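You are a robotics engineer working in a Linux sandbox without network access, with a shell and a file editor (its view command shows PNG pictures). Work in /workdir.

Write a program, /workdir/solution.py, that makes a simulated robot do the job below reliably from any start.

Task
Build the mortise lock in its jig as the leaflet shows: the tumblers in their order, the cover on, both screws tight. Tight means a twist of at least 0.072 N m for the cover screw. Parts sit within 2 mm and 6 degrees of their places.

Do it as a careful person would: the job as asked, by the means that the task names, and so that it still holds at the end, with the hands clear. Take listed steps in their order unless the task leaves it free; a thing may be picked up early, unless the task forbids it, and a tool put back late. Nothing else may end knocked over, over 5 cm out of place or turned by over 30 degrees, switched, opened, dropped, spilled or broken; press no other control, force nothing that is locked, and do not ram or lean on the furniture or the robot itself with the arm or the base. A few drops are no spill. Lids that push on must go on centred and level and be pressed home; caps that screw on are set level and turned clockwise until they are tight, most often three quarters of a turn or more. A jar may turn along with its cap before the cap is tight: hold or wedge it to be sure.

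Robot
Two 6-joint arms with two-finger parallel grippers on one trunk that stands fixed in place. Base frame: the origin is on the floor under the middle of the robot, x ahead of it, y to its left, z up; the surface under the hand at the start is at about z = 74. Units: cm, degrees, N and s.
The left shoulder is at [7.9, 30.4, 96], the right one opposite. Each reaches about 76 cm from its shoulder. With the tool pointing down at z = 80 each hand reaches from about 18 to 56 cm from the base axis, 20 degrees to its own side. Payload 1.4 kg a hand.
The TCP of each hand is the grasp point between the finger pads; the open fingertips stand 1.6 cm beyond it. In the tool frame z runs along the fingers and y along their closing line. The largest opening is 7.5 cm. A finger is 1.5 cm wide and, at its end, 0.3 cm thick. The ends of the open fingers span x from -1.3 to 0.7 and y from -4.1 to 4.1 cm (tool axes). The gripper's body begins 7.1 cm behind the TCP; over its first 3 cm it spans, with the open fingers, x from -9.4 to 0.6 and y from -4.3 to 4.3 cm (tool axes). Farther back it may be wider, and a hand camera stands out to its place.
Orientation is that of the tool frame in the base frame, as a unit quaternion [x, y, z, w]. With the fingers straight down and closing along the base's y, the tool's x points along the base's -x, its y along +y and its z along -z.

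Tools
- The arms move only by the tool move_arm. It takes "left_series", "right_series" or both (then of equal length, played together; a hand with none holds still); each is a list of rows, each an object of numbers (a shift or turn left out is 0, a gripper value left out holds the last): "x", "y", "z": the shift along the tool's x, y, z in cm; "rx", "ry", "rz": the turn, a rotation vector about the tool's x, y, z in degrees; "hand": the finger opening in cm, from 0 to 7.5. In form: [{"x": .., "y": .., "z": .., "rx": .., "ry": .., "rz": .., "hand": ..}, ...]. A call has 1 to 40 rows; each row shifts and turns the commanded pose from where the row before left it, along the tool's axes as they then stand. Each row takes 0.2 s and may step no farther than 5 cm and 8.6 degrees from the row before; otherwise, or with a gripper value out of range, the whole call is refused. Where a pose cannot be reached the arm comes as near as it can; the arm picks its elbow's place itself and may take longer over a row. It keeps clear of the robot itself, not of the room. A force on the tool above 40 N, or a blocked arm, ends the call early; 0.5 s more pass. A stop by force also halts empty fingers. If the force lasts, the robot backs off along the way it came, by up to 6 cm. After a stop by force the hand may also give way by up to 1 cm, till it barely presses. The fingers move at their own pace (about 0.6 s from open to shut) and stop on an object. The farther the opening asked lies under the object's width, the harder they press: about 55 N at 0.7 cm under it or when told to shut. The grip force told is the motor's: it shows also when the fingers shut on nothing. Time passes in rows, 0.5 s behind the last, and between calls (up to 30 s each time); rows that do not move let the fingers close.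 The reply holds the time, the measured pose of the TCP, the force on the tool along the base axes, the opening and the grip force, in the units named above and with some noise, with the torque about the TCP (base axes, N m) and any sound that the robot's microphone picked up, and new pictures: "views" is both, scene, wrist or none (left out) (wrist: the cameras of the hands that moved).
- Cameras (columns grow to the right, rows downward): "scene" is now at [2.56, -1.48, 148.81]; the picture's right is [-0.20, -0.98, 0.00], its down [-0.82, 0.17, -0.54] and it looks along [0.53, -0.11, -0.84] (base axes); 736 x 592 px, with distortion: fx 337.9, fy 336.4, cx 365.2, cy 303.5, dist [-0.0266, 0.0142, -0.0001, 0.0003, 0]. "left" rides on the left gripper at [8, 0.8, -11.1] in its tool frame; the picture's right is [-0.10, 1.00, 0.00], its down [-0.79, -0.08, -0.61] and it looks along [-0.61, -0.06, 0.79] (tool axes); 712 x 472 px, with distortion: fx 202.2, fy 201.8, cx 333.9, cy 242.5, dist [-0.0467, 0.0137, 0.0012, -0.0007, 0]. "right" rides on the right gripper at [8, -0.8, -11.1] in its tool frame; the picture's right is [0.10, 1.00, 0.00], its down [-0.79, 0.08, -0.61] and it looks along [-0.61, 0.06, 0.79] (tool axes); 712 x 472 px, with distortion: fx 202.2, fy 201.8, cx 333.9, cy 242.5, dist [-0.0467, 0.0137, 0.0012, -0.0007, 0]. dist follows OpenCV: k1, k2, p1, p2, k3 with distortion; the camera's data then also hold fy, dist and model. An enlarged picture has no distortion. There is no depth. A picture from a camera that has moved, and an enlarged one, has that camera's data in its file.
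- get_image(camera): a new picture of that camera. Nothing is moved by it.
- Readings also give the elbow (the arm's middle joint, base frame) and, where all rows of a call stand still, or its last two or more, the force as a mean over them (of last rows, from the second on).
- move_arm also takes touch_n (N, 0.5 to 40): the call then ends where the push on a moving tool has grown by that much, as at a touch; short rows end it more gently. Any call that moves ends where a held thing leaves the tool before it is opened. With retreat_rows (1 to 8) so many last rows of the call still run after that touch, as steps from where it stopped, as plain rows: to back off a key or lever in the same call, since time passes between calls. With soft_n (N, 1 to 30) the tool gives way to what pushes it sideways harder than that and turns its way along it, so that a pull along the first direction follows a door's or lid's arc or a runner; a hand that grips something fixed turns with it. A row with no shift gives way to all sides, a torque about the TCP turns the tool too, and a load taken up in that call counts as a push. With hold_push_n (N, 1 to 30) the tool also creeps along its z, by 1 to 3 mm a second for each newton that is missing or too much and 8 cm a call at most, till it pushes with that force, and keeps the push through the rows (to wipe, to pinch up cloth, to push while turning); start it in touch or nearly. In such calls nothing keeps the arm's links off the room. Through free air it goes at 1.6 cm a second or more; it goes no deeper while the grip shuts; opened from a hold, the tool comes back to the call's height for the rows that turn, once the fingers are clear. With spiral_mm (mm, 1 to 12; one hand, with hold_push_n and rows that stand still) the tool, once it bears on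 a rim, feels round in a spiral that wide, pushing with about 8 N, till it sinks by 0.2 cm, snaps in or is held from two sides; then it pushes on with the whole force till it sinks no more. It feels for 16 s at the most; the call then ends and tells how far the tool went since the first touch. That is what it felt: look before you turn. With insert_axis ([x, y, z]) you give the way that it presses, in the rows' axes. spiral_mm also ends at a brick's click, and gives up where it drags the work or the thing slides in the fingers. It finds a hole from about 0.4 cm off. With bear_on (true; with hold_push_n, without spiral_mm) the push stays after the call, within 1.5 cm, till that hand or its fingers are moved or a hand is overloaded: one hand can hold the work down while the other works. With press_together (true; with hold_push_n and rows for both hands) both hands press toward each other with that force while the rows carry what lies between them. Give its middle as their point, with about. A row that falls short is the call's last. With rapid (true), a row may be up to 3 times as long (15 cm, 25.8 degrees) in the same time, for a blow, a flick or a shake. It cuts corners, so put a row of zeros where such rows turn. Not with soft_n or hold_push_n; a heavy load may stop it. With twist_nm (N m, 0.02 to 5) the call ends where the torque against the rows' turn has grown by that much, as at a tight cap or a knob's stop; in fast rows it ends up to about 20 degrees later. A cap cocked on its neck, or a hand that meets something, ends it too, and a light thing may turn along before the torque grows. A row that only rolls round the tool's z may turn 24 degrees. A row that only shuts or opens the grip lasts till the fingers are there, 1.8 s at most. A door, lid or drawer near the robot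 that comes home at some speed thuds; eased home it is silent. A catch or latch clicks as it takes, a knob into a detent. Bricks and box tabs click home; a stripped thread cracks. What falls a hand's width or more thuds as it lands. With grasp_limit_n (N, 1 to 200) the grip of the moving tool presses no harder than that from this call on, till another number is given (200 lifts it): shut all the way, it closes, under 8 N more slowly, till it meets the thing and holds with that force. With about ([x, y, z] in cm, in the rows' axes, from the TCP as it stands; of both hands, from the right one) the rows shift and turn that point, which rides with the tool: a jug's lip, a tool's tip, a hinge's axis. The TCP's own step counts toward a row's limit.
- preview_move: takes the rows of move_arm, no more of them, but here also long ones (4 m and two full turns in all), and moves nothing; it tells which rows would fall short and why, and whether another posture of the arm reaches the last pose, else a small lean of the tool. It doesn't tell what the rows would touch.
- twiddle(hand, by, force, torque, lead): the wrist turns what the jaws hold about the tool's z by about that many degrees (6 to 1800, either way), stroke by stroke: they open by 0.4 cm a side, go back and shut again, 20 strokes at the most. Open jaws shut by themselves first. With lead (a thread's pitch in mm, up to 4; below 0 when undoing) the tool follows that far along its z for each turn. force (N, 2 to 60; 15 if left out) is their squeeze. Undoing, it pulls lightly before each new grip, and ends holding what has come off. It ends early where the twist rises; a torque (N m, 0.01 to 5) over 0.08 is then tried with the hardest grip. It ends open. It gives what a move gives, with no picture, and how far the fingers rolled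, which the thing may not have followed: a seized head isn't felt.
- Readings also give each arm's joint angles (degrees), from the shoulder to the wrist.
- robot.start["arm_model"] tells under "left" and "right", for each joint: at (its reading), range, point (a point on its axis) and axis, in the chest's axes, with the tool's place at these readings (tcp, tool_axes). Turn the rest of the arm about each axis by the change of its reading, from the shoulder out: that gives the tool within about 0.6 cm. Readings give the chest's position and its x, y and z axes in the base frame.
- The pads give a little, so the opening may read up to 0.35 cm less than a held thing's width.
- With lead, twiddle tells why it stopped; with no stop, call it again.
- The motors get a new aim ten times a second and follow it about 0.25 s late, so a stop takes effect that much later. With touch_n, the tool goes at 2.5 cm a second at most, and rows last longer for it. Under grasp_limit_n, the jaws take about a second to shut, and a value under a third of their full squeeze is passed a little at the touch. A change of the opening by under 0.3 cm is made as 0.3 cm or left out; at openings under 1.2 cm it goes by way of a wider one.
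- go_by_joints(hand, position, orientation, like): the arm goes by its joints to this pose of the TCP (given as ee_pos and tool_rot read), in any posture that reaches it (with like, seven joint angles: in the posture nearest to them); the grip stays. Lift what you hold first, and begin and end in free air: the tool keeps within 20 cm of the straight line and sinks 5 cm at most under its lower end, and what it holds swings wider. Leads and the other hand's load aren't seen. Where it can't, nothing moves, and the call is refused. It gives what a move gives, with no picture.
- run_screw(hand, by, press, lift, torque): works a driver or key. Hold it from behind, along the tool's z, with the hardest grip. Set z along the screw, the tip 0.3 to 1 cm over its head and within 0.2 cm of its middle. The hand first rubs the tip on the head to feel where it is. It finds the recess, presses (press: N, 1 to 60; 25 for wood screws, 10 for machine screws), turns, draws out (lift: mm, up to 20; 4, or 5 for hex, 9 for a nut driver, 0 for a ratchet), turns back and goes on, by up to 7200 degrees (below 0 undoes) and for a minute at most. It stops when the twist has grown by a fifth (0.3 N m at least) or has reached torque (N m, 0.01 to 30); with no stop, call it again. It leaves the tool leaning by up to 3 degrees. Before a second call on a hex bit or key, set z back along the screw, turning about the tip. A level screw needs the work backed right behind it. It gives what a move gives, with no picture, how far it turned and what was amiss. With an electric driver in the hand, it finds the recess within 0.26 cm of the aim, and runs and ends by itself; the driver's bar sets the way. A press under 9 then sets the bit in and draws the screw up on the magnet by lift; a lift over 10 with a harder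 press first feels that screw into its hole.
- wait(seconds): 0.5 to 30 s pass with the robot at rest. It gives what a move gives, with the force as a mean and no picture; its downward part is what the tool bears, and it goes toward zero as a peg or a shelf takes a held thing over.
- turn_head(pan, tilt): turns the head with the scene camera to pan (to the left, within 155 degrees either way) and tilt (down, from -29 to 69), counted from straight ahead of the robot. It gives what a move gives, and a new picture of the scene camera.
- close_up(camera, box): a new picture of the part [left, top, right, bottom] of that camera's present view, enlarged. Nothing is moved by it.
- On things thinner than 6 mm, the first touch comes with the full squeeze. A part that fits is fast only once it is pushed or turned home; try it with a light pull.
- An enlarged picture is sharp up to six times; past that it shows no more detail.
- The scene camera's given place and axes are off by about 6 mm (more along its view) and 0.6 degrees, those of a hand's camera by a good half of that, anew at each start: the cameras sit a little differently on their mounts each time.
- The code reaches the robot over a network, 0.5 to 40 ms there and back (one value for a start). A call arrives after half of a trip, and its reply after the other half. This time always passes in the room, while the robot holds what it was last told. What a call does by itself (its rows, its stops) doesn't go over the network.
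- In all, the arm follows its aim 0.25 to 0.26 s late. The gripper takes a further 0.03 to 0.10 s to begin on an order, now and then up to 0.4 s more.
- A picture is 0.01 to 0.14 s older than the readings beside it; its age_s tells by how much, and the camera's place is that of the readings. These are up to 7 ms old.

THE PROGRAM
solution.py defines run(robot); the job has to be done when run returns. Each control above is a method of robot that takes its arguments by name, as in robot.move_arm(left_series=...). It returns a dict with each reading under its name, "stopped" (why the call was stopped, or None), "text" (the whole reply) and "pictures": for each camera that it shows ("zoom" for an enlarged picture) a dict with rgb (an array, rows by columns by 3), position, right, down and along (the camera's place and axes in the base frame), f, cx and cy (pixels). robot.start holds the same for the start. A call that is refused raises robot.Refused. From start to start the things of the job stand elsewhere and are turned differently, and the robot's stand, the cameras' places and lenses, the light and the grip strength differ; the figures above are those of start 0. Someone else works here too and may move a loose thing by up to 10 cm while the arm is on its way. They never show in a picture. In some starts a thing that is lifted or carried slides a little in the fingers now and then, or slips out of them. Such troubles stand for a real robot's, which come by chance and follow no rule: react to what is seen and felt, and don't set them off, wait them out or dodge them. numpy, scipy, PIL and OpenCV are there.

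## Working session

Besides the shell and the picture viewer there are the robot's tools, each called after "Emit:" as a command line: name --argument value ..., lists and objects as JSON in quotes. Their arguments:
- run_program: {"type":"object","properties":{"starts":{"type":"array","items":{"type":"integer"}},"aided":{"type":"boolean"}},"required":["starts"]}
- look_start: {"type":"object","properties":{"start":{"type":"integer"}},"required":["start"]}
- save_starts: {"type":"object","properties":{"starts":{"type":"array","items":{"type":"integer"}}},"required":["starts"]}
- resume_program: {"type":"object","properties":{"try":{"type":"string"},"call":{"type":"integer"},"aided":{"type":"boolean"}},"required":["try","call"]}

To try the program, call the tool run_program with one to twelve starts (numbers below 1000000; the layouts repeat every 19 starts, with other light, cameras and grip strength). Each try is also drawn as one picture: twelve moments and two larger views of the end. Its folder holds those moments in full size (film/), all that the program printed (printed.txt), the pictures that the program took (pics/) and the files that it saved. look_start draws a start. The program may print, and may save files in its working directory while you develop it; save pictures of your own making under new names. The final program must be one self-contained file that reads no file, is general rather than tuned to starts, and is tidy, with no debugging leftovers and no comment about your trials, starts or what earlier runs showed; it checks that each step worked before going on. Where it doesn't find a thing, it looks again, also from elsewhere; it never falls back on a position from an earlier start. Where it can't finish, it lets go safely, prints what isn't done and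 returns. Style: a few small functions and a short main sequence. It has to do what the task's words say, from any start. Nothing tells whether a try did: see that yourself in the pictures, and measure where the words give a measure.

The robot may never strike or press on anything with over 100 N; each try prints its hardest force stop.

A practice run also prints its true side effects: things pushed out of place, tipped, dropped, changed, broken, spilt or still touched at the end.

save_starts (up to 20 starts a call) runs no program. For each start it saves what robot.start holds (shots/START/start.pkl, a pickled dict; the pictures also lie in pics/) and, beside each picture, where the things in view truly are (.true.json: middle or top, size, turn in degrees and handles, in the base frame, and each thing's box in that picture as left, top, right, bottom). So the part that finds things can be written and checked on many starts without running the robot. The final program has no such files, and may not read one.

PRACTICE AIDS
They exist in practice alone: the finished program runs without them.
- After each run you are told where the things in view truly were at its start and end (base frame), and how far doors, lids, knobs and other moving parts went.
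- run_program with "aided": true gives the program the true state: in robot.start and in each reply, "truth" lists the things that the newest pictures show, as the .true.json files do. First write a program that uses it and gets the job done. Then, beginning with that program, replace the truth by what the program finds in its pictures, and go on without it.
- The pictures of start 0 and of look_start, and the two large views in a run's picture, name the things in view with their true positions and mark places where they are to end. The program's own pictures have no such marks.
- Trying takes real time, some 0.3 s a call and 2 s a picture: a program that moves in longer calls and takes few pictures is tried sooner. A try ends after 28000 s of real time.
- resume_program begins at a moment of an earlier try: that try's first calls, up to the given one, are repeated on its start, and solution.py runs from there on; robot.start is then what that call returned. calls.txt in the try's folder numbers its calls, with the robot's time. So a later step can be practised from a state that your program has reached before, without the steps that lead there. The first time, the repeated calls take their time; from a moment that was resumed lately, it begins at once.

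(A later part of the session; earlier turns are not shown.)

```bash
cd /workdir/dev; for s in 118 129; do echo == $s; ./lg 056_start$s "^left_\|^right_\|^right j\|^chest\|guesses\|post_obs\|refine\|draw\|lower" | awk '/===== driver/{f=1} f{print; n++} n>70{exit}'; done
```

```text
== 118
637 ===== driver
644 grip 0 4.19 52.6
657 settle 53,-5,116 45,3,122 26,5,110
658 lock 0658l q .74 [.06 -.22 .58 -.5 .18 .06]
660 lock 0660l q .76 [.14 -.4 -.28 -.02 -.62 .06]
660 screw [-3.75 7.87 .86 -1.47 -2.15 .08] [ -3.16 -.01 -3.68 .03 -135.12 .09]
662 settle 24,45,69 14,9,40
665 drive True 3 [-.24 .03 -1.09] [-.84 .69 1.81] [-1.7, .5, 12.2]
670 settle 28,22,169 18,35,150
671 lock 0671l q .51 [.68 .06 -.53 -.67 .61 -.35]
673 lock 0673l q .52 [-.44 .5 .48 -.44 -.76 -.37]
673 screw [-3.79 7.9 .36 .62 2.74 . ] [ -3.21 -. -3.67 . -134.64 .02]
679 settle 8,22,96 35,16,149
680 lock 0680l q .60 [-.56 -.11 .06 -.27 -.02 .13]
682 lock 0682l q .68 [-.46 -.39 .1 -1.22 -.4 .1 ]
682 screw [3.83 -7.88 .57 -4.24 2.07 .1 ] [ -3.14 -.01 -3.69 -.02 -135.28 .07]
685 settle 12,-4,16 39,20,53 20,2,46
688 drive True 3 [-.28 -.05 -1.03] [-.92 1.1 2.4 ] [-.5, .4, 11.2]
693 settle 62,11,185 34,17,125
694 lock 0694l q .67 [.07 -.32 .59 -1.13 -.54 .26]
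696 lock 0696l q .46 [-.02 -.26 .33 -2.55 .02 -.39]
697 lock 0697l q .83 [.72 -.33 .3 -2.36 -.16 -.77]
697 screw [3.8 -7.88 .36 -.17 2.9 -.03] [ -3.15 -.01 -3.7 -.01 -135.29 .05]
705 settle 26,-3,97 10,6,95 -18,1,21 17,-12,40
706 rack [.14 -.08 -1.33]
713 grip 7.5 7.47 .1
714 ===== end
== 129
672 ===== driver
679 grip 0 4.19 51.6
681 STOPPED move_arm stopped in row 3 (right hand): the arm was blocked; the commanded pose is now the measured one
681 BLOCKED clock: 1139.5
682 grip 0 4.19 51.6
683 STOPPED move_arm stopped in row 6 (right hand): the arm was blocked; the commanded pose is now the measured one
683 BLOCKED clock: 1142.4
684 grip 0 4.19 51.5
697 settle 55,70,176 43,69,158 24,28,114
698 lock 0698l q .72 [.26 .16 .21 .02 .02 .23]
700 lock 0700l q .79 [-.54 -.22 -.12 -.49 -.62 -.36]
700 screw [-3.79 7.92 .83 -3.14 -1.42 -.02] [ -3.8 . -2.82 .04 -122.45 .01]
702 settle 12,-0,51 19,20,54
705 drive True 3 [.15 -.45 -1.42] [-1.08 .22 .08] [-.1, 1.4, 9.0]
711 settle -30,33,192 35,47,206 22,36,130
712 lock 0712l q .47 [-.13 -.46 .04 -.52 -.05 -.03]
713 lock 0713l q .62 [.23 -.59 -.71 -2.53 -.06 -.54]
715 lock 0715l q .73 [.2 .43 1. -2.3 .08 -.14]
715 screw [-3.81 7.9 .51 -3.79 -.07 . ] [ -3.99 -. -2.64 .13 -119.53 .15]
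720 settle 35,30,108
721 lock 0721l q .42 [-.37 .02 .89 .02 .18 -.26]
722 lock 0722l q .70 [-.27 -1.24 .95 -2.02 .45 -.09]
724 lock 0724l q .76 [-.1 .09 .89 -2.79 -.51 .33]
724 screw [3.83 -7.89 .84 -3.31 -.41 .07] [ -3.96 -.01 -2.71 .13 -119.96 .15]
726 settle 35,16,55 19,5,52
729 drive True 3 [-.23 .06 -1.55] [-.42 1.35 .8 ] [1.2, .7, 9.2]
735 settle 27,60,224 17,34,156 36,19,137
736 lock 0736l q .54 [-.51 . .88 .54 -1.12 -. ]
738 lock 0738l q .46 [.47 -.4 -.49 .11 1.14 .92]
739 lock 0739l q .69 [.11 -4.38 -1.17 -1.81 -3.79 1.88]
739 screw [3.82 -7.89 .3 -1.6 2.97 .09] [ -3.97 -.01 -2.69 .15 -119.78 .17]
748 settle -7,3,44 38,-0,94 -7,10,23 37,5,81 9,-7,47
749 rack [-.21 .05 -2.37]
755 grip 7.5 7.47 .1
756 ===== end
```

View /workdir/runs/056_start118/film.png

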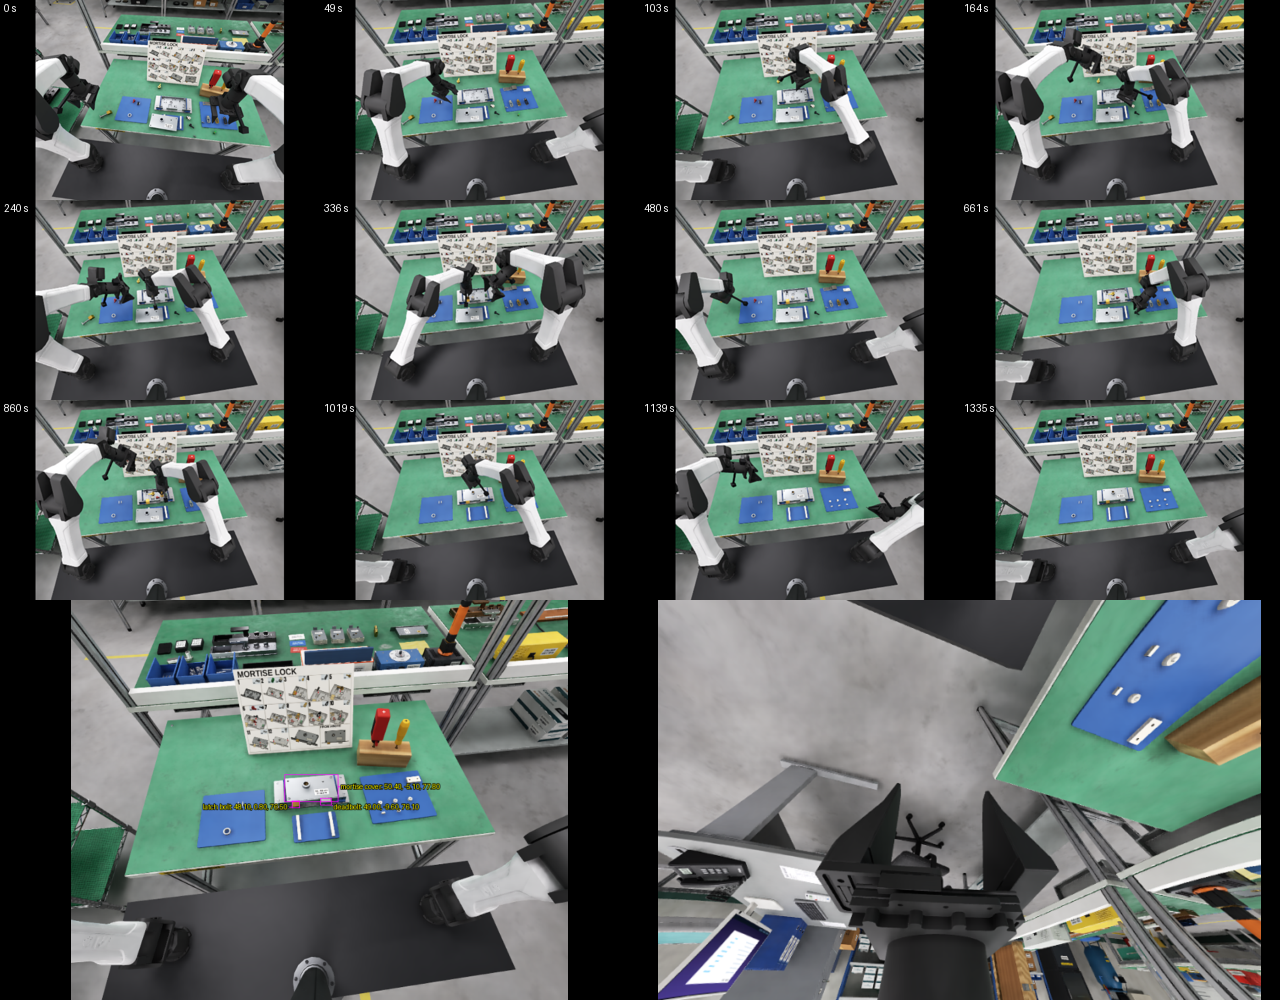

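```bash
cd /workdir/dev; wc -l v_*.py; cat v_drive.py
```

```text
   211 v_arm.py
    37 v_case.py
   192 v_cell.py
    74 v_chain.py
   172 v_drive.py
   392 v_geom.py
   434 v_hand.py
   122 v_job.py
    92 v_kit.py
    70 v_parts.py
   161 v_scene.py
  1957 total


# ---------------------------------------------------------------- driving the screws

DRIVEN = 0.4  # how high a screw's tip is in the lock once its head bears on the cover
CLEAR = 8.2  # how far the driver is raised to clear its rack
WEIGHT = 5.2  # a little over the driver's, in N


def ease_of_driving(cell, arm, screw, G):
    """ease for each turn of the driver over a screw (rows) and each grasp on it (columns)."""
    poses = cell.lock @ shift(*screw.seat[:2, 3], -1) @ inv(TIP) @ screw.same
    return ease(cell, arm, cell.driver, poses[:, None], G, np.full(len(G), 4.2))


def plan_driver(cell):
    """The best arm and grasp for the driver."""
    driver = cell.driver
    G, widths, _ = driver.grasps
    merit = np.array([ease(cell, arm, driver, driver.pose, G, widths + driver.opening)
                      + sum(ease_of_driving(cell, arm, screw, G).max(0) for screw in cell.screws) for arm in cell.arms])
    if not np.isfinite(merit).any():
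        raise Setback('the driver cannot be reached')
    side, k = np.unravel_index(merit.argmax(), merit.shape)
    return cell.arms[side], G[k]


def sight_driver(cell, arm, view=None):
    """Note how the driver sits in the fingers, where it turns easily about their closing line; returns its pose."""
    held = arm.load[0][1]
    arm.load = [(DRIVER, shift(held[0, 3], 0, held[2, 3]) @ turn(y=np.degrees(np.arctan2(held[0, 2], held[2, 2]))))]
    return check_load(cell, arm, cell.driver, [view or arm.look(*load_view(arm))], (0, -5, 5, -10, 10, -16, 16),
                      (0.15, 0.01, 0.15, 0.1, 5, 0.1))


def take_driver(cell):
    """Close in on the driver, looking twice, and grip it. Returns the arm."""
    driver = cell.driver
    if driver.pose is None:
        take_stock(cell)
    arm, G = plan_driver(cell)
    travel(cell, arm, arm.joints_for(driver.pose @ G @ shift(z=-10)), hand=7.5)
    for reach, back in (3, 4), (1, 0):
        T, quality = refine([arm.look(driver.middle, 11)], DRIVER, driver.pose, shift(*driver.middle), (1, 1, 0.5, 1.5, 1.5, 5),
                            cell.blockers(but=driver), reach)
        if quality < 0.55:
            driver.pose = None
            raise Setback('the driver is not where it was')
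        driver.pose = T
        arm.move(T @ G @ shift(z=-back), pace=2)
    arm.move(T @ G)
    arm.grip(0)
    if abs(arm.width - 4.2) > 0.3:
        arm.grip(7.5)
        arm.move(T @ G @ shift(z=-10), pace=2)
        raise Setback('the fingers did not close on the driver')
    arm.load, driver.pose, driver.origin = [(DRIVER, inv(arm.tool()) @ T)], None, T
    return arm


def draw_out(cell, arm):
    """Draw the held driver straight up out of its rack. It binds there unless the wrist is braced for the pull."""
    driver, last = cell.driver, -np.inf
    arm.bear(WEIGHT)
    for _ in range(16):
        height = (arm.tool() - tool_for(arm, driver.origin))[2, 3]
        say('  draw',((arm.tool()-tool_for(arm,driver.origin))@arm.tip)[:3,3],rotvec(arm.tool()@inv(tool_for(arm,driver.origin))),arm.reply[arm.side+'_ft_force'],arm.reply[arm.side+'_ft_torque']) # DEBUG
        if height > CLEAR - 0.6 and (sight_driver(cell, arm) - driver.origin)[2, 3] > driver.entry + 0.8:
            driver.origin = None
            return
        if height < min(last + 0.3, driver.entry):
            arm.move(arm.tool() @ turn(y=-2))
        arm.move(tool_for(arm, driver.origin, min(height + 0.8 + height / 5, CLEAR + 0.2)))
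        last = height
    raise Setback('the driver does not come out of its rack')


def sight_bit(cell, arm, screw):
    """Let the other camera look at the bit and the screw from two sides, and note where both are."""
    other, head, driver = arm.other, apply(screw.pose, RECESS), arm.tool() @ arm.load[0][1]
    views = watch(cell, [other], head + [0, 0, 1.5], 4.5)
    post_observer(cell, arm, arm.q, np.linspace(head - [0, 0, 0.3], head + [0, 0, 4], 5), views[0].pose[:3, 3])
    views += watch(cell, [other], head + [0, 0, 1.5], 4.5)
    fits = [refine(views, DRIVER, driver, driver @ TIP, (0.5, 0.5, 0.4, 0.7, 0.7, 0.5), cell.things(), reach) for reach in (0.8, 2)]
    seen, quality = max(fits, key=lambda f: f[1])
    if quality < 0.55:
        raise Setback('the bit is not to be seen')
    arm.nudge(shift(*((seen - driver) @ TIP)[:3, 3]) @ arm.tool())
    tips = [cell.lock @ shift(*screw.seat[:2, 3], DRIVEN + z) for z in (0, 0.25, 0.5, 0.75)]
    fits = [refine(views, SCREW, T, T, (0.05, 0.05, 0.12, 4, 4, 1), cell.blockers(but=screw), 0.1) for T in tips]
    fits.append(refine(views, SCREW, tips[-1], tips[-1], (0.1, 0.1, 0.2, 8, 8, 1), cell.blockers(but=screw), 0.3, LEANS[:9]))
    screw.pose = max(fits, key=lambda f: f[1])[0]


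def run_in(arm, bit_at, depth):
    """Set the bit in and press, which starts the driver, while the screw goes in by depth. Tells whether the clutch clicked."""
    arm.press((bit_at(-0.3), (0, 0, -2)), (bit_at(-0.45 - depth), (0, 0, -12.5)), sink=(arm.tool() - bit_at(-0.1))[2, 3])
    heard = arm.reply['text']
    for _ in range(4):
        if 'click' not in heard:
            arm.drive([{}] * 12)
            heard += arm.reply['text']
    say('  drive','click' in heard,heard.count('clock'),((arm.tool()-bit_at(0))@arm.tip)[:3,3],rotvec(arm.tool()@inv(bit_at(0))),arm.reply[arm.side+'_ft_force']) # DEBUG
    arm.follow(np.linspace(arm.command, arm.q, 4))
    heard += arm.reply['text']
    arm.lift(1.8)
    return 'click' in heard


def tighten(cell, arm, screw):
    """Press the driver onto a screw till its clutch clicks and the head is seen to bear on the cover."""
    def bit_at(height):
        return tool_for(arm, shift(*apply(screw.pose, RECESS)) @ inv(TIP) @ rotation, height)
    merit = ease_of_driving(cell, arm, screw, inv(arm.load[0][1])[None])[:, 0]
    rotation, clicked = turn(z=yaw_of(cell.lock)) @ screw.same[merit.argmax()], False
    travel(cell, arm, arm.joints_for(bit_at(3.5), spare=3))
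    post_observer(cell, arm, arm.reach(bit_at(1.3)), apply(screw.pose, np.linspace((0, 0, 1.5), (0, 0, 6), 5)))
    for _ in range(7):
        sight_driver(cell, arm)
        arm.settle(bit_at(0), 0.25, 0.3, above=1.3)
        sight_bit(cell, arm, screw)
        say('  screw',as_six(inv(cell.lock)@screw.pose),as_six(arm.load[0][1])) # DEBUG
        depth = (inv(cell.lock) @ screw.pose)[2, 3] - DRIVEN
        if clicked and depth < 0.15:
            screw.tight = True
            return arm.move(bit_at(3.5))
        if arm.settle(bit_at(0), 0.08, 0.22, above=0.4, tries=12):
            clicked = run_in(arm, bit_at, max(depth, 0))
        else:
            arm.lift(1.5)
    raise Setback('the %s does not get tight' % screw.name)


def find_hole(cell, arm):
    """Look at the rack from a step back, and feel for its hole with the bit."""
    driver = cell.driver
    travel(cell, arm, arm.joints_for(tool_for(arm, cell.rack @ shift(x=-10) @ driver.seat, CLEAR + 0.5)))
    view = arm.look(apply(cell.rack, (0, -3, 3)), 12)
    sight_driver(cell, arm, view)
    rack, quality = refine([view], RACK, cell.rack, cell.rack, (1, 1, 0.1, 0.5, 0.5, 5), arm.body(), 3)
    if quality < 0.45:
        raise Setback('the rack is not to be seen')
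    cell.rack = rack
    for angle, distance in [(0, 0), *product(range(0, 360, 60), [0.55]), *product(range(0, 360, 30), [1.1])]:
        home = shift(*apply(turn(z=angle), (distance, 0, 0)) + rack[:3, 3]) @ turn(z=yaw_of(rack)) @ driver.seat
        arm.move(tool_for(arm, home, CLEAR), pace=2)
        arm.settle(tool_for(arm, home, driver.entry), 0.15, 0.3, above=0.6)
        for depth, sink in (2, 1.0), (3, 0):
            arm.press((tool_for(arm, home, driver.entry - depth), (0, 0, -0.5)), sink=sink)
            miss = ((arm.tool() - tool_for(arm, home, driver.entry)) @ arm.tip)[:3, 3]
            say('  rack',miss) # DEBUG
            if miss[2] < -1.2:
                driver.origin = home
                return
            if norm(miss[:2]) > 0.7:
                break
        arm.follow([arm.q])
    raise Setback('the driver does not go into its rack')


def put_driver_back(cell, arm):
    """Lower the driver into its rack, and let go."""
    driver = cell.driver
    if driver.origin is None:
        find_hole(cell, arm)
    for height in np.arange((arm.tool() - tool_for(arm, driver.origin))[2, 3] - 1, -1.4, -1.2):
        arm.move(tool_for(arm, driver.origin, max(height, -0.2)))
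        say('  lower',((arm.tool()-tool_for(arm,driver.origin))@arm.tip)[:3,3],rotvec(arm.tool()@inv(tool_for(arm,driver.origin)))) # DEBUG
    arm.bear(-WEIGHT / 2)
    arm.grip(7.5)
    arm.load, driver.pose = [], driver.origin
    arm.move(arm.tool() @ shift(z=-10), pace=2)
```

```bash
cd /workdir/dev; cat v_job.py
```

```text
# ---------------------------------------------------------------- the job

def holder(cell, part):
    """The arm that has a part in its fingers, if any. One that has slipped out over the lock is looked for there."""
    for arm in cell.arms:
        if arm.load:
            arm.grip(0, part.squeeze)
            if arm.width > 0.2:
                return arm
            print('The %s has slipped out.' % part.name)
            point, arm.load, part.tumbled = load_view(arm)[0], [], len(part.bases) > 1
            arm.lift(HOVER, hand=4)
            if cell.over_lock(point):
                spot(cell, arm, part, np.r_[point[:2], cell.lock[2, 3] + 1], 5)


def deliver(cell, arm, part, goal):
    """Take the held part to a seat or a place on the bench; with no goal, anywhere that is free."""
    if goal is None:
        set_aside(cell, arm, part)
    elif cell.over_lock(goal[:3, 3]):
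        put_in(cell, arm, part, goal)
    else:
        put_down(cell, arm, part, goal)


def shift_part(cell, part, choose):
    """Carry a part once, as choose plans it. One that a setback has left in the fingers gets a second chance at its goal."""
    arm = holder(cell, part)
    if arm:
        goal, part.goal = part.goal, None
        return deliver(cell, arm, part, goal)
    if part.pose is None:
        search_for(cell, part)
    plan = not part.done and approach(cell, part, choose)
    if plan:
        arm, G, width, goal = plan
        grasp(cell, arm, part, G, width, goal)
        deliver(cell, arm, part, part.goal)


def uncover(cell):
    """Lay the cover elsewhere if it lies on other parts, or may be hiding a tumbler."""
    cover, others = cell.cover, [p for p in cell.parts if p is not cell.cover and p.shape is not SCREW]
    if cover.pose is None or any(clearance([(COVER, cover.pose)], carry(p.pose, p.shape.points)) < 1.5 if p.pose is not None
                                 else p.raised for p in others):
        shift_part(cell, cover, choose_relay)
        take_stock(cell)


def fit_part(cell, part):
    """Take a part to its seat, by way of better places on the bench where no one grasp serves."""
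    for _ in range(6):
        shift_part(cell, part, choose_move)
        if part.done:
            return
    raise Setback('the %s cannot be taken in a way that suits its seat' % part.name)


def drive_screws(cell):
    """Take the driver, tighten both screws with it, and put it back."""
    arm = holder(cell, cell.driver) or take_driver(cell)
    loose = [screw for screw in cell.screws if not screw.tight]
    if loose and cell.driver.origin is not None:
        draw_out(cell, arm)
    for screw in loose:
        tighten(cell, arm, screw)
    put_driver_back(cell, arm)


def persist(cell, step, *subject):
    """Go through a step, and take it up again after each setback, a few times over."""
    for left in range(8, -1, -1):
        try:
            step(cell, *subject)
            break
        except (Setback, cell.robot.Refused) as setback:
            say(trace()) # DEBUG
            print('Setback:', setback)
            if not left:
                raise Setback(setback)
    for arm in cell.arms:
        arm.berth = BERTH


def stand_down(cell):
    """Put down whatever a hand still holds, and move the hands clear."""
    for arm in cell.arms:
        if arm.load and arm.width > 0.2:
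            part = next(p for p in [*cell.parts, cell.driver] if p.shape is arm.load[0][0] and p.pose is None)
            put_driver_back(cell, arm) if part is cell.driver else set_aside(cell, arm, part)
        arm.load = []
    park(cell)


def run(robot):
    cell = Cell(robot)
    try:
        persist(cell, take_stock)
        for arm in cell.arms:
            persist(cell, calibrate, arm)
        mark('uncover') # DEBUG
        persist(cell, uncover)
        for part in cell.parts:
            mark(part.name) # DEBUG
            if part is cell.screws[0]:
                persist(cell, take_stock)
            persist(cell, fit_part, part)
        mark('driver') # DEBUG
        persist(cell, drive_screws)
    except Setback as setback:
        print('Giving up:', setback)
    except Exception: say(trace()) # DEBUG
    mark('end') # DEBUG
    try:
        persist(cell, stand_down)
    except Setback as setback:
        print('The hands are not clear:', setback)
    undone = ['fit the ' + p.name for p in cell.parts if not p.done] + ['tighten the ' + s.name for s in cell.screws if not s.tight]
    print('Not done: ' + ', '.join(undone) if undone else 'The lock is built.')
```

```bash
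cd /workdir/dev; cat v_hand.py
```

```text
# ---------------------------------------------------------------- picking up

HOVER = 3.5  # how high above a grasp the hand arrives and leaves
LEANS = [np.eye(4)] + [turn(z=a) @ turn(x=lean) @ turn(z=-a) for lean in (10, 20) for a in range(0, 360, 45)]
LEANS += [turn(z=-10), turn(z=10)]


def ease(cell, arm, part, poses, G, widths):
    """How roomy and easy grasps on a part at these poses are for the arm; -inf where they won't do."""
    ground = carry(poses, part.shape.points)[..., 2].min(initial=np.inf) - part.raised
    layout = (poses @ G).shape[:-2]
    tools, widths = (poses @ G).reshape(-1, 4, 4), np.broadcast_to(widths, layout).ravel()
    q, merit, i = np.full((len(tools), 6), np.nan), np.full(len(tools), -np.inf), tools[:, 2, 2] < (0.1 if part.shape is DRIVER else -0.25)
    if i.any():
        q[i] = arm.joints_for(tools[i])
    i = np.flatnonzero(np.isfinite(q).all(1))
    if len(i):
        high = arm.joints_for(shift(z=max(HOVER, part.entry + 1.2)) @ tools[i], q[i])
        balls, obstacles = arm.balls(q[i], widths[i], False), cell.obstacles(part, ground)
        thin = balls[0, :, 3] < 0.5
        fingers, rest = clearance(obstacles, balls[:, thin], 0.35), clearance(obstacles, balls[:, ~thin], 2.5)
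        strain = sum((1 - np.minimum(p - arm.chain.low, arm.chain.high - p) / 12).clip(0).sum(1) for p in (q[i], high))
        strain += (75 - q[i, 2]).clip(0) / 12  # a stretched arm lands less surely
        merit[i] = np.where((fingers > -0.06) & (rest > 0) & np.isfinite(strain), 5 * fingers + 0.8 * rest - strain - 2 * tools[i, 2, 2], -np.inf)
    return merit.reshape(layout)


def ease_of_taking(cell, arm, part):
    """ease for each grasp of a part where it lies: more if the hand already hovers over it, less if its like has failed."""
    G, widths, ranks = part.grasps

    def like(other):
        return np.abs(as_six(inv(other) @ G) / np.repeat([4, 14], 3)).max(1) < 1
    leaning = 0.6 * like(inv(part.pose) @ shift(z=-HOVER) @ arm.tool()) - 1.2 * sum(map(like, part.flops))
    blind = cell.behind_stand(part.middle, shift(z=HOVER) @ part.pose @ G @ arm.eye)
    return ease(cell, arm, part, part.pose, G, widths + part.opening) - 0.5 * ranks + leaning - 10 * blind


def ease_of_seating(cell, arm, part):
    """ease for each grasp of a part at the seat that suits it best."""
    G, widths, ranks = part.grasps
    merit, i = np.full(len(G), -np.inf), ranks < SPARE
    merit[i] = ease(cell, arm, part, cell.seats(part)[:, None], G[i], widths[i] + 0.4).max(0)
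    return merit


def choose_grasp(cell, part, goals, least=-np.inf, spare=False):
    """The best arm, grasp, width and goal for taking a part from where it lies to a goal of at least that ease; or None."""
    G, widths, ranks = part.grasps
    best, plan = -np.inf, None
    for arm in cell.arms:
        here = np.where((spare | (ranks < SPARE)) & ((goals[0] @ G)[:, 2, 2] < -0.4), ease_of_taking(cell, arm, part), -np.inf)
        i = np.argsort(-here)[:min(np.isfinite(here).sum(), 4000 // len(goals))]
        there = ease(cell, arm, part, goals[:, None], G[i], widths[i] + 0.4) if len(i) else here[:1]
        merit = np.where(there > least, there + here[i], -np.inf) if len(i) else there
        if merit.max() > best:
            goal, k = np.unravel_index(merit.argmax(), merit.shape)
            best, plan = merit.max(), (arm, G[i[k]], widths[i[k]], goals[goal])
    return plan


def free_places(cell, part, down):
    """Poses in which a part would lie on the bare mat with that direction down, in no order."""
    low, high = part.shape.corners.min(0), part.shape.corners.max(0)
    footprint = np.array([(*p, 0) for p in product(*np.linspace(low, high, 7).T[:2], (low[2], high[2]))])
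    bare = cv2.distanceTransform(cv2.medianBlur(cell.top.colours['mat'].astype(np.uint8), 3), cv2.DIST_L2, 3)
    attitudes = np.array([lying(part.shape, turn(z=yaw) @ standing_on(down / norm(down)), 0, 0, TABLE) for yaw in range(0, 360, 20)])
    poses = np.vstack([shift(x, y) @ attitudes for x, y in product(range(24, 60, 3), range(-66, 56, 3))])
    poses = np.random.default_rng(len(part.flops)).permutation(poses)[:4000]
    spots = carry(poses, footprint)
    pixels = cell.top.pixels(spots[..., :3]).clip(0, cell.top.size - 1).astype(int)
    even = bare[pixels[..., 1], pixels[..., 0]].min(1) > 2.2 * cell.top.scale(cell.lock[:3, 3])
    return poses[even][clearance(cell.things(but=part), spots[even], 4.0) > 3]


def choose_stopover(cell, part, places, worths):
    """Like choose_grasp, with a place from which the part can best be taken on; worths rates each arm's grasps for that."""
    G, widths, _ = part.grasps
    places = places[:400]
    onward = np.full(len(places), -np.inf)
    for arm, worth in zip(cell.arms, worths):
        if np.isfinite(worth).any() and len(places):
            i = np.random.default_rng(0).choice(np.flatnonzero(np.isfinite(worth)), (len(places), 10))
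            onward = np.maximum(onward, (worth[i] + ease(cell, arm, part, places[:, None], G[i], widths[i] + part.opening)).max(1))
    order = np.argsort(-onward)[:np.isfinite(onward).sum()]
    return next(filter(None, (choose_grasp(cell, part, places[order[k:k + 15]], spare=True) for k in range(0, len(order), 15))), None)


def choose_relay(cell, part, least=-np.inf):
    """A move to a place on the bench from which the part can be taken to a seat with at least that ease."""
    eases = np.array([ease_of_seating(cell, arm, part) for arm in cell.arms])
    worths = np.where(eases > least + 0.2, 2 * eases - part.grasps[2], -np.inf)
    return choose_stopover(cell, part, free_places(cell, part, part.bases[0]), worths)


def choose_righting(cell, part):
    """A move that lets a part that has tumbled tip onto a better base, or else brings it to where that can be done."""
    G, now = part.grasps[0], -part.pose[2, :3]
    better = [base for base in part.bases if base[2] < now[2] - 0.5 and base @ now > -0.5]
    for lean, base in product((0.25, 0.5), better):
        places = free_places(cell, part, base + lean * now)[:60]
        plan = len(places) and choose_grasp(cell, part, places, spare=True)
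        if plan:
            return plan
    fitting = np.any([G[:, :3, 2] @ (base + now) > 0.96 * norm(base + now) for base in better + [now] * (not better)], 0)
    return choose_stopover(cell, part, free_places(cell, part, now), [np.where(fitting, 0, -np.inf)] * 2)


def choose_move(cell, part):
    """The next move that brings a part towards a seat. A detour over the bench is worth it for an easier hold there."""
    if not part.upright:
        return choose_righting(cell, part)
    best = max(ease_of_seating(cell, arm, part).max() for arm in cell.arms)
    for least in best - 1.7, best - 3.2, -np.inf:
        plan = choose_grasp(cell, part, cell.seats(part), least) or choose_relay(cell, part, least)
        if plan:
            return plan


def refine(views, shape, T, frame, slack, blockers, reach=0.3, turns=(np.eye(4),)):
    """A shape's pose near T, or near a turn of it, that fits the views best; and how well it does."""
    M, quality = locate(views, [(shape, T)], frame, slack, blockers, reach, turns, 6)
    return M @ T, quality


def best_guess(views, shape, guesses, slack, blockers, turns, least):
    """Of the poses refined from several guesses, the one that accounts for the most edges; None if it fits less well than least."""
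    def merit(T, quality):
        return (quality - 0.45) * sum(len(visible_edges(view, [(shape, T)], blockers)[0]) for view in views)
    fits = [refine(views, shape, T, shift(*apply(T, shape.middle)), slack, blockers, turns=turns) for T in guesses]
    T, quality = max(fits, default=(None, 0), key=lambda f: merit(*f))
    return T if quality > least else None


def guess_by_colour(cell, view, part, point, radius, level):
    """The few likeliest poses of a part within radius of a point in a hand camera's view."""
    (x, y, _), r = point, radius + 2
    top = overhead([view], x - r, x + r, y - r, y + r, np.clip(150 / radius, 14, 35))
    masks = {name: mask & top.rgb.any(2) for name, mask in top.colours.items()}
    others = [*cell.arms[0].hand()[:2], *cell.arms[1].hand()[:2], *cell.things(but=part), *cell.rests * (part.shape is SCREW)]
    masks = without(top, masks, [(LOCK, cell.lock)], fade=not cell.over_lock(point))
    masks = without(top, masks, [(shape, T) for shape, T in others if shape is not LOCK and norm(T[:2, 3] - point[:2]) < r + 60])
    found = sightings(top, masks, part, level, part.tumbled)
    if not part.tumbled and not (found and found[0][0] > SURE):
        found = sightings(top, masks, part, level, True)
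    say('  guesses',['%.2f'%f[0] for f in found[:5]]) # DEBUG
    return [T for score, T in found[:4] if score > max(found[0][0] - 0.2, LIKELY)]


def grounded(cell, view, shape, T):
    """A lying shape's pose, moved along the line of sight till it rests on the mat or on a board."""
    middle = apply(T, shape.middle)
    x, y = cell.top.pixels(middle).astype(int).clip(20)
    level = TABLE if cell.top.colours['mat'][y - 20:y + 20, x - 20:x + 20].sum() > 600 else BOARD
    return shift(*view.on_level(view.pixels(middle), middle[2] + level - apply(T, shape.corners)[:, 2].min()) - middle) @ T


def spot_on_bench(cell, arm, part, point, reach):
    """A part's pose within reach of a point on the bench, or None. The longer it is sought, the less well it need fit."""
    view = arm.look(point, part.shape.radius + reach)
    guesses = guess_by_colour(cell, view, part, point, part.shape.radius + reach, part.level)
    if guesses and part.pose is not None and alike(part.shape, part.pose, guesses[0], 2, 181) and not alike(part.shape, part.pose, guesses[0], 2, 15):
        guesses.append(shift(*apply(guesses[0], part.shape.middle) - part.middle) @ part.pose)
    if part.shape in (SCREW, SPRING):  # the lean and the height of a round thing cannot be told from one side
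        guesses = [grounded(cell, view, part.shape, T) for T in guesses[:1]]
        return best_guess([view], part.looks, guesses, (1, 1, 0.02, 0.5, 0.5, 10), arm.hand(), LEANS[:1], 0.5)
    return best_guess([view], part.shape, guesses, (1, 1, 0.3, 6, 6, 10), arm.hand(), LEANS, max(0.72 - 0.1 * len(part.decoys), 0.5))


def spot_in_lock(cell, arm, part, point, reach):
    """A part's pose within reach of a point in the lock, as both cameras see it, or None."""
    radius, level = part.shape.radius + reach, cell.lock[2, 3] + (1.8 if cell.cover.done else 0.5)
    post_observer(cell, arm, arm.q, point + box(-1, 1, -1, 1, 0, 1))
    views, blockers, slack = watch(cell, watchers(arm, part.shape), point, radius), cell.blockers(but=part), (1, 1, 1, 8, 8, 10)
    fallen = lying(part.shape, standing_on(part.bases[0]), *point[:2], level)
    guesses = [cell.seats(part)[0], refine(views, part.looks, fallen, shift(*point), slack, blockers, reach, turned()[::2])[0],
               *[part.pose] * (part.pose is not None), *guess_by_colour(cell, views[0], part, point, radius, level)]
    T = best_guess(views, part.shape, guesses, slack, blockers, LEANS, 0.5)
    if T is not None and cell.over_lock(apply(T, part.shape.middle)) and -0.4 < apply(T, part.shape.middle)[2] - level < 2.8:
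        return T


def spot(cell, arm, part, point, reach):
    """Look for a part within reach of a point. Notes its pose, and tells whether it is there."""
    T = (spot_in_lock if cell.over_lock(point) else spot_on_bench)(cell, arm, part, point, reach)
    if T is not None:
        part.pose = T
        part.tumbled |= not part.upright
        note_if_seated(cell, part)
    return T is not None


def look_down_on(cell, point):
    """Bring the nearer hand's camera over a point; returns its arm, or None if there is no room."""
    arm = cell.arms[int(point[1] < 0)]
    q = viewpoints(cell, arm, point, (20, 26), 2.0, arm.other.body(arm.other.parked))
    if len(q):
        sights = (arm.tool(q) @ arm.eye)[:, :3, 3] - point
        travel(cell, arm, q[np.argmin(np.linalg.norm(sights[:, :2], axis=1))], hand=7.5)
        return arm


def search_for(cell, part):
    """Look for a part with the head, then all over the bench with the hands."""
    take_stock(cell)
    for point in np.array([*[cell.lock[:3, 3]] * (part.origin is not None), *product((21, 40, 58), range(-55, 46, 20), [BOARD])]):
        arm = part.pose is None and look_down_on(cell, point)
        if arm:
            spot(cell, arm, part, point, 11)
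    if part.pose is None:
        raise Setback('the %s is not to be seen' % part.name)


def approach(cell, part, choose):
    """Bring a hand over a loose part, looking until the plan that choose makes for it is settled. Returns that plan."""
    plan, planned_for, seen, trouble = None, None, False, 'cannot be made out'
    for looks in range(5):
        if looks < 2 or not plan or not alike(part.shape, planned_for, part.pose, 1, 10):
            plan, planned_for = choose(cell, part), part.pose
        if plan:
            arm, G, width, _ = plan
            hover = shift(z=HOVER) @ part.pose @ G
            if seen and alike(PALM, hover, arm.tool(), 4, 20):
                return plan
            travel(cell, arm, arm.joints_for(hover), hand=min(width + 4, 7.5))
        else:
            arm = not seen and look_down_on(cell, part.middle)
        seen = arm and any(spot(cell, arm, part, part.middle, reach) for reach in (2.5, 11))
        if part.done:
            return None
        if not seen:
            trouble = 'is not where it was' if arm else 'cannot be reached'
            break
    part.decoys, part.pose = part.decoys + [part.pose], None
    raise Setback('the %s %s' % (part.name, trouble))


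def feel_for_screw(arm, part, G):
    """Touch the ground beside a screw, and put the screw on that level along the line on which it was seen."""
    head = apply(part.pose, [0, 0, 1.56])
    sight = head - (arm.tool() @ arm.eye)[:3, 3]
    arm.move(shift(z=1.0) @ part.pose @ G)
    arm.press(sink=1.9)
    ground = min(apply(T, shape.corners)[:, 2].min() for shape, T in arm.hand()[:2]) - 0.05
    say('  ground',ground,head[2]) # DEBUG
    part.pose = shift(*sight * (ground + 0.42 - head[2]) / sight[2]) @ part.pose
    arm.move(shift(z=1.6) @ part.pose @ G)


def grasp(cell, arm, part, G, width, goal):
    """Close on a part from above and lift it. A screw that is caught askew is only good for laying down elsewhere."""
    depth = 0.05
    if part.shape is SCREW and not cell.over_lock(part.middle):
        feel_for_screw(arm, part, G)
        depth = -0.25
    arm.move(shift(z=1.6) @ part.pose @ G, hand=width + part.opening)
    arm.settle(shift(z=1.4) @ part.pose @ G, 0.1, 0.3)
    for _ in range(3):
        arm.move(shift(z=depth) @ part.pose @ G)
        if depth - 0.14 < (arm.tool() - part.pose @ G)[2, 3] < 0.19:
            break
    say('  at grasp',((arm.tool()-part.pose@G)@PINCH)[:3,3]) # DEBUG
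    arm.grip(0, part.squeeze)
    square = arm.width > max(width - 0.4, 0.15)
    if arm.width > width + 0.2 or not (square or part.shape is SCREW and arm.width > 0.2):
        part.flops, part.decoys = part.flops + [G], part.decoys + [part.pose]
        arm.grip(max(width, arm.width) + part.opening)
        arm.lift(HOVER)
        raise Setback('the fingers did not close on the %s' % part.name)
    arm.load, part.origin, part.goal = [(part.shape, inv(G))], part.pose, goal if square else None
    part.pose, part.level = None, TABLE + 0.25
    arm.lift(HOVER)
    if square:
        check_load(cell, arm, part, [arm.look(*load_view(arm))], turns=(0, -10, 10))


def load_view(arm):
    """The middle of what an arm holds, and the radius that takes it in."""
    (shape, held), = arm.load
    return apply(arm.tool() @ held, shape.middle), shape.radius + 0.6


def check_load(cell, arm, part, views, turns=(0,), slack=(0.15, 0.05, 0.15, 2, 5, 3)):
    """Note how the part now sits in the fingers, and return its pose."""
    tool = arm.tool()
    leans = [turn(*tool[:3, 1] * angle) for angle in turns]
    blockers = [(shape, T) for shape, T in cell.blockers() if shape is not part.shape or T is part.pose]
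    T, quality = refine(views, part.shape, tool @ arm.load[0][1], tool @ PINCH, slack, blockers, 0.4, leans)
    if quality < 0.4 or arm.width < 0.2:
        raise Setback('the %s is not in the fingers' % part.name)
    arm.load = [(part.shape, inv(tool) @ T)]
    return T


# ---------------------------------------------------------------- putting in

def tool_for(arm, pose, height=0.0):
    """The tool pose that has the arm's load this high over a pose."""
    return shift(z=height) @ pose @ inv(arm.load[0][1])


def post_observer(cell, arm, q, marks, eye=None):
    """Bring the other camera to where it sees these points past the arm at q, from another side than eye or the arm's own."""
    other, point, body = arm.other, marks.mean(0), arm.body(q)
    options = viewpoints(cell, other, point, (17, 21, 26, 32, 39), 1.0, body + arm.body())
    eyes = (other.tool(options) @ other.eye)[:, :3, 3]
    sights, own = eyes - point, ((arm.tool(q) @ arm.eye)[:3, 3] if eye is None else eye) - point
    seen = np.mean([~np.any([shape.hides(apply(inv(T), eyes), apply(inv(T), mark)) for shape, T in body[:7] + cell.things()], 0)
                    for mark in marks], 0)
    distance = np.linalg.norm(sights, axis=1)
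    worth = seen * np.linalg.norm(np.cross(sights, own), axis=1) * (0.3 + (sights[:, 2] / distance).clip(0, 0.65)) / distance ** 1.7
    for goal in options[np.argsort(-worth * np.where((options == other.q).all(1), 1.25, 1))]:
        if (goal == other.q).all():
            return
        stops = route(cell, other, goal, arm.body())
        if stops is not None:
            return other.glide(*stops, hand=7.5)
    raise Setback('the %s camera finds no place to watch from' % other.side)


def watch(cell, arms, point, radius):
    """What these arms' cameras see of a place in the lock."""
    views = []
    for arm in arms:
        view, quality = view_of_lock(cell, arm, point, max(radius, 3.8))
        if quality < 0.5:
            view, quality = view_of_lock(cell, arm, point, max(radius, 6), 2.5)
        if quality < 0.45:
            raise Setback('the %s camera has lost the lock' % arm.side)
        arm.nudge(view.pose @ inv(arm.eye))
        views.append(view)
    return views


def watchers(arm, shape):
    """The arms whose cameras see both the lock and a thing at this arm's hand; the cover hides the lock from its own."""
    return [arm.other] if shape is COVER else [arm, arm.other]


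def sight_load(cell, arm, part):
    return check_load(cell, arm, part, watch(cell, watchers(arm, part.shape), *load_view(arm)))


def seated(part, T, seat, height, angle, share=1.0):
    """Whether a part at T is over its seat, within this height of it, this angle and this share of its blur."""
    miss = apply(T, part.shape.middle) - apply(seat, part.shape.middle)
    return norm(miss[:2]) < share * part.blur and -0.45 < miss[2] < height and norm(rotvec(T @ inv(seat))) < angle


def note_if_seated(cell, part):
    """Count a part that lies loose as done if its pose is that of its seat. A screw may still lean in its hole."""
    seat = min(cell.seats(part), key=lambda T: norm(rotvec(inv(T) @ part.pose)))
    if part.shape is SCREW:
        tip, head = apply(inv(seat) @ part.pose, [(0, 0, 0), RECESS])
        done = norm(tip[:2]) < 0.3 and norm(head[:2]) < 0.5 and -0.5 < tip[2] < 0.5
    else:
        done = seated(part, part.pose, seat, 0.22, 12 if part.shape is SPRING else 5.5)
    say('  noted',done,as_six(inv(seat)@part.pose)) # DEBUG
    if done:
        part.pose, part.done = seat, True


def try_entry(cell, arm, part, seat):
    """One go at lining the held part up and pressing it in; where it hangs or lies off centre, it is pushed on sideways."""
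    if clearance(cell.obstacles(part), arm.balls(arm.reach(tool_for(arm, seat, part.drop)), loaded=False)) < -0.12:
        part.goal = None
        raise Setback('the %s sits badly in the fingers' % part.name)
    arm.settle(tool_for(arm, seat, part.entry), 0.15, 0.2, above=0.35)
    sight_load(cell, arm, part)
    arm.settle(tool_for(arm, seat, part.entry), 0.07, 0.17, above=0.35, tries=8)
    sink, height, aside = (arm.tool() - tool_for(arm, seat, part.entry - 0.05))[2, 3], part.entry, np.zeros(2)
    for _ in range(5):
        arm.press((tool_for(arm, seat, max(height - 0.6, 0)), (*aside, -1)), (tool_for(arm, seat), (*aside, -part.push)), sink=sink)
        T = sight_load(cell, arm, part)
        down, miss = seated(part, T, seat, part.drop, 10), (T - seat)[:3, 3]
        if down and seated(part, T, seat, part.drop, 10, 0.6) or norm(miss[:2]) > 0.2 * part.push:
            break
        way = -0.23 * part.push * miss[:2] / max(norm(miss[:2]), 0.07)
        sink, height, aside = 0, miss[2], way + aside * (aside @ way > 0)
    if not down:
        arm.move(tool_for(arm, seat, part.entry + 1.0))
    return down


def let_go(arm, part, opening):
    arm.follow([arm.q])
    arm.grip(arm.width + opening)
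    part.pose, part.goal, arm.load = arm.tool() @ arm.load[0][1], None, []
    arm.lift(HOVER)


def put_down(cell, arm, part, place):
    travel(cell, arm, arm.joints_for(tool_for(arm, place, HOVER), spare=3))
    arm.move(tool_for(arm, place, 0.5))
    arm.press((tool_for(arm, place), (0, 0, -1)), sink=0.7)
    let_go(arm, part, part.opening)
    part.level = apply(place, part.shape.corners)[:, 2].min()


def set_aside(cell, arm, part):
    """Lay the held part on a near free place, on its base or just as it hangs; a plate goes back to where it came from."""
    held = arm.load[0][1]
    part.flops.append(inv(held))
    choices = [free_places(cell, part, down) for down in (part.bases[0], -(arm.tool() @ held)[2, :3])]
    for places in [part.origin[None]] * (part.raised > 0 and not cell.over_lock(part.origin[:3, 3])) + choices:
        merit = ease(cell, arm, part, places, inv(held), arm.width + 0.4) - np.linalg.norm((places - arm.tool())[:, :3, 3], axis=1) / 20
        if np.isfinite(merit).any():
            return put_down(cell, arm, part, places[np.argmax(merit)])
    put_down(cell, arm, part, part.origin)


def put_in(cell, arm, part, seat):
    """Line the held part up over its seat under both cameras, lower it in, let go and check that it sits."""
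    high, low = (arm.joints_for(tool_for(arm, seat, part.entry + h), spare=3) for h in (2.5, 0.3))
    travel(cell, arm, high)
    marks = part.shape.corners[np.linspace(0, len(part.shape.corners) - 1, 12).astype(int)]
    post_observer(cell, arm, low, np.vstack([apply(shift(z=h) @ seat, marks) for h in (0.1, part.entry + 0.3)]))
    sight_load(cell, arm, part)
    if not any(try_entry(cell, arm, part, seat) for _ in range(5)):
        part.goal = None
        raise Setback('the %s does not go in' % part.name)
    let_go(arm, part, 0.6)
    views = watch(cell, watchers(arm, part.shape), part.middle, part.shape.radius + 0.6)
    slack = (0.03, 0.2, 0.2, 0.5, 2, 3) if part.shape is SPRING else (0.2, 0.2, 0.2, 3, 3, 5)
    T, quality = refine(views, part.shape, seat, seat @ shift(*part.shape.middle), slack, cell.blockers(but=part))
    if quality > 0.4:
        part.pose = T
        note_if_seated(cell, part)
    if not part.done and not spot(cell, arm, part, part.middle, 2.5):
        part.pose = None
    if not part.done:
        raise Setback('the %s does not sit right' % part.name)
```

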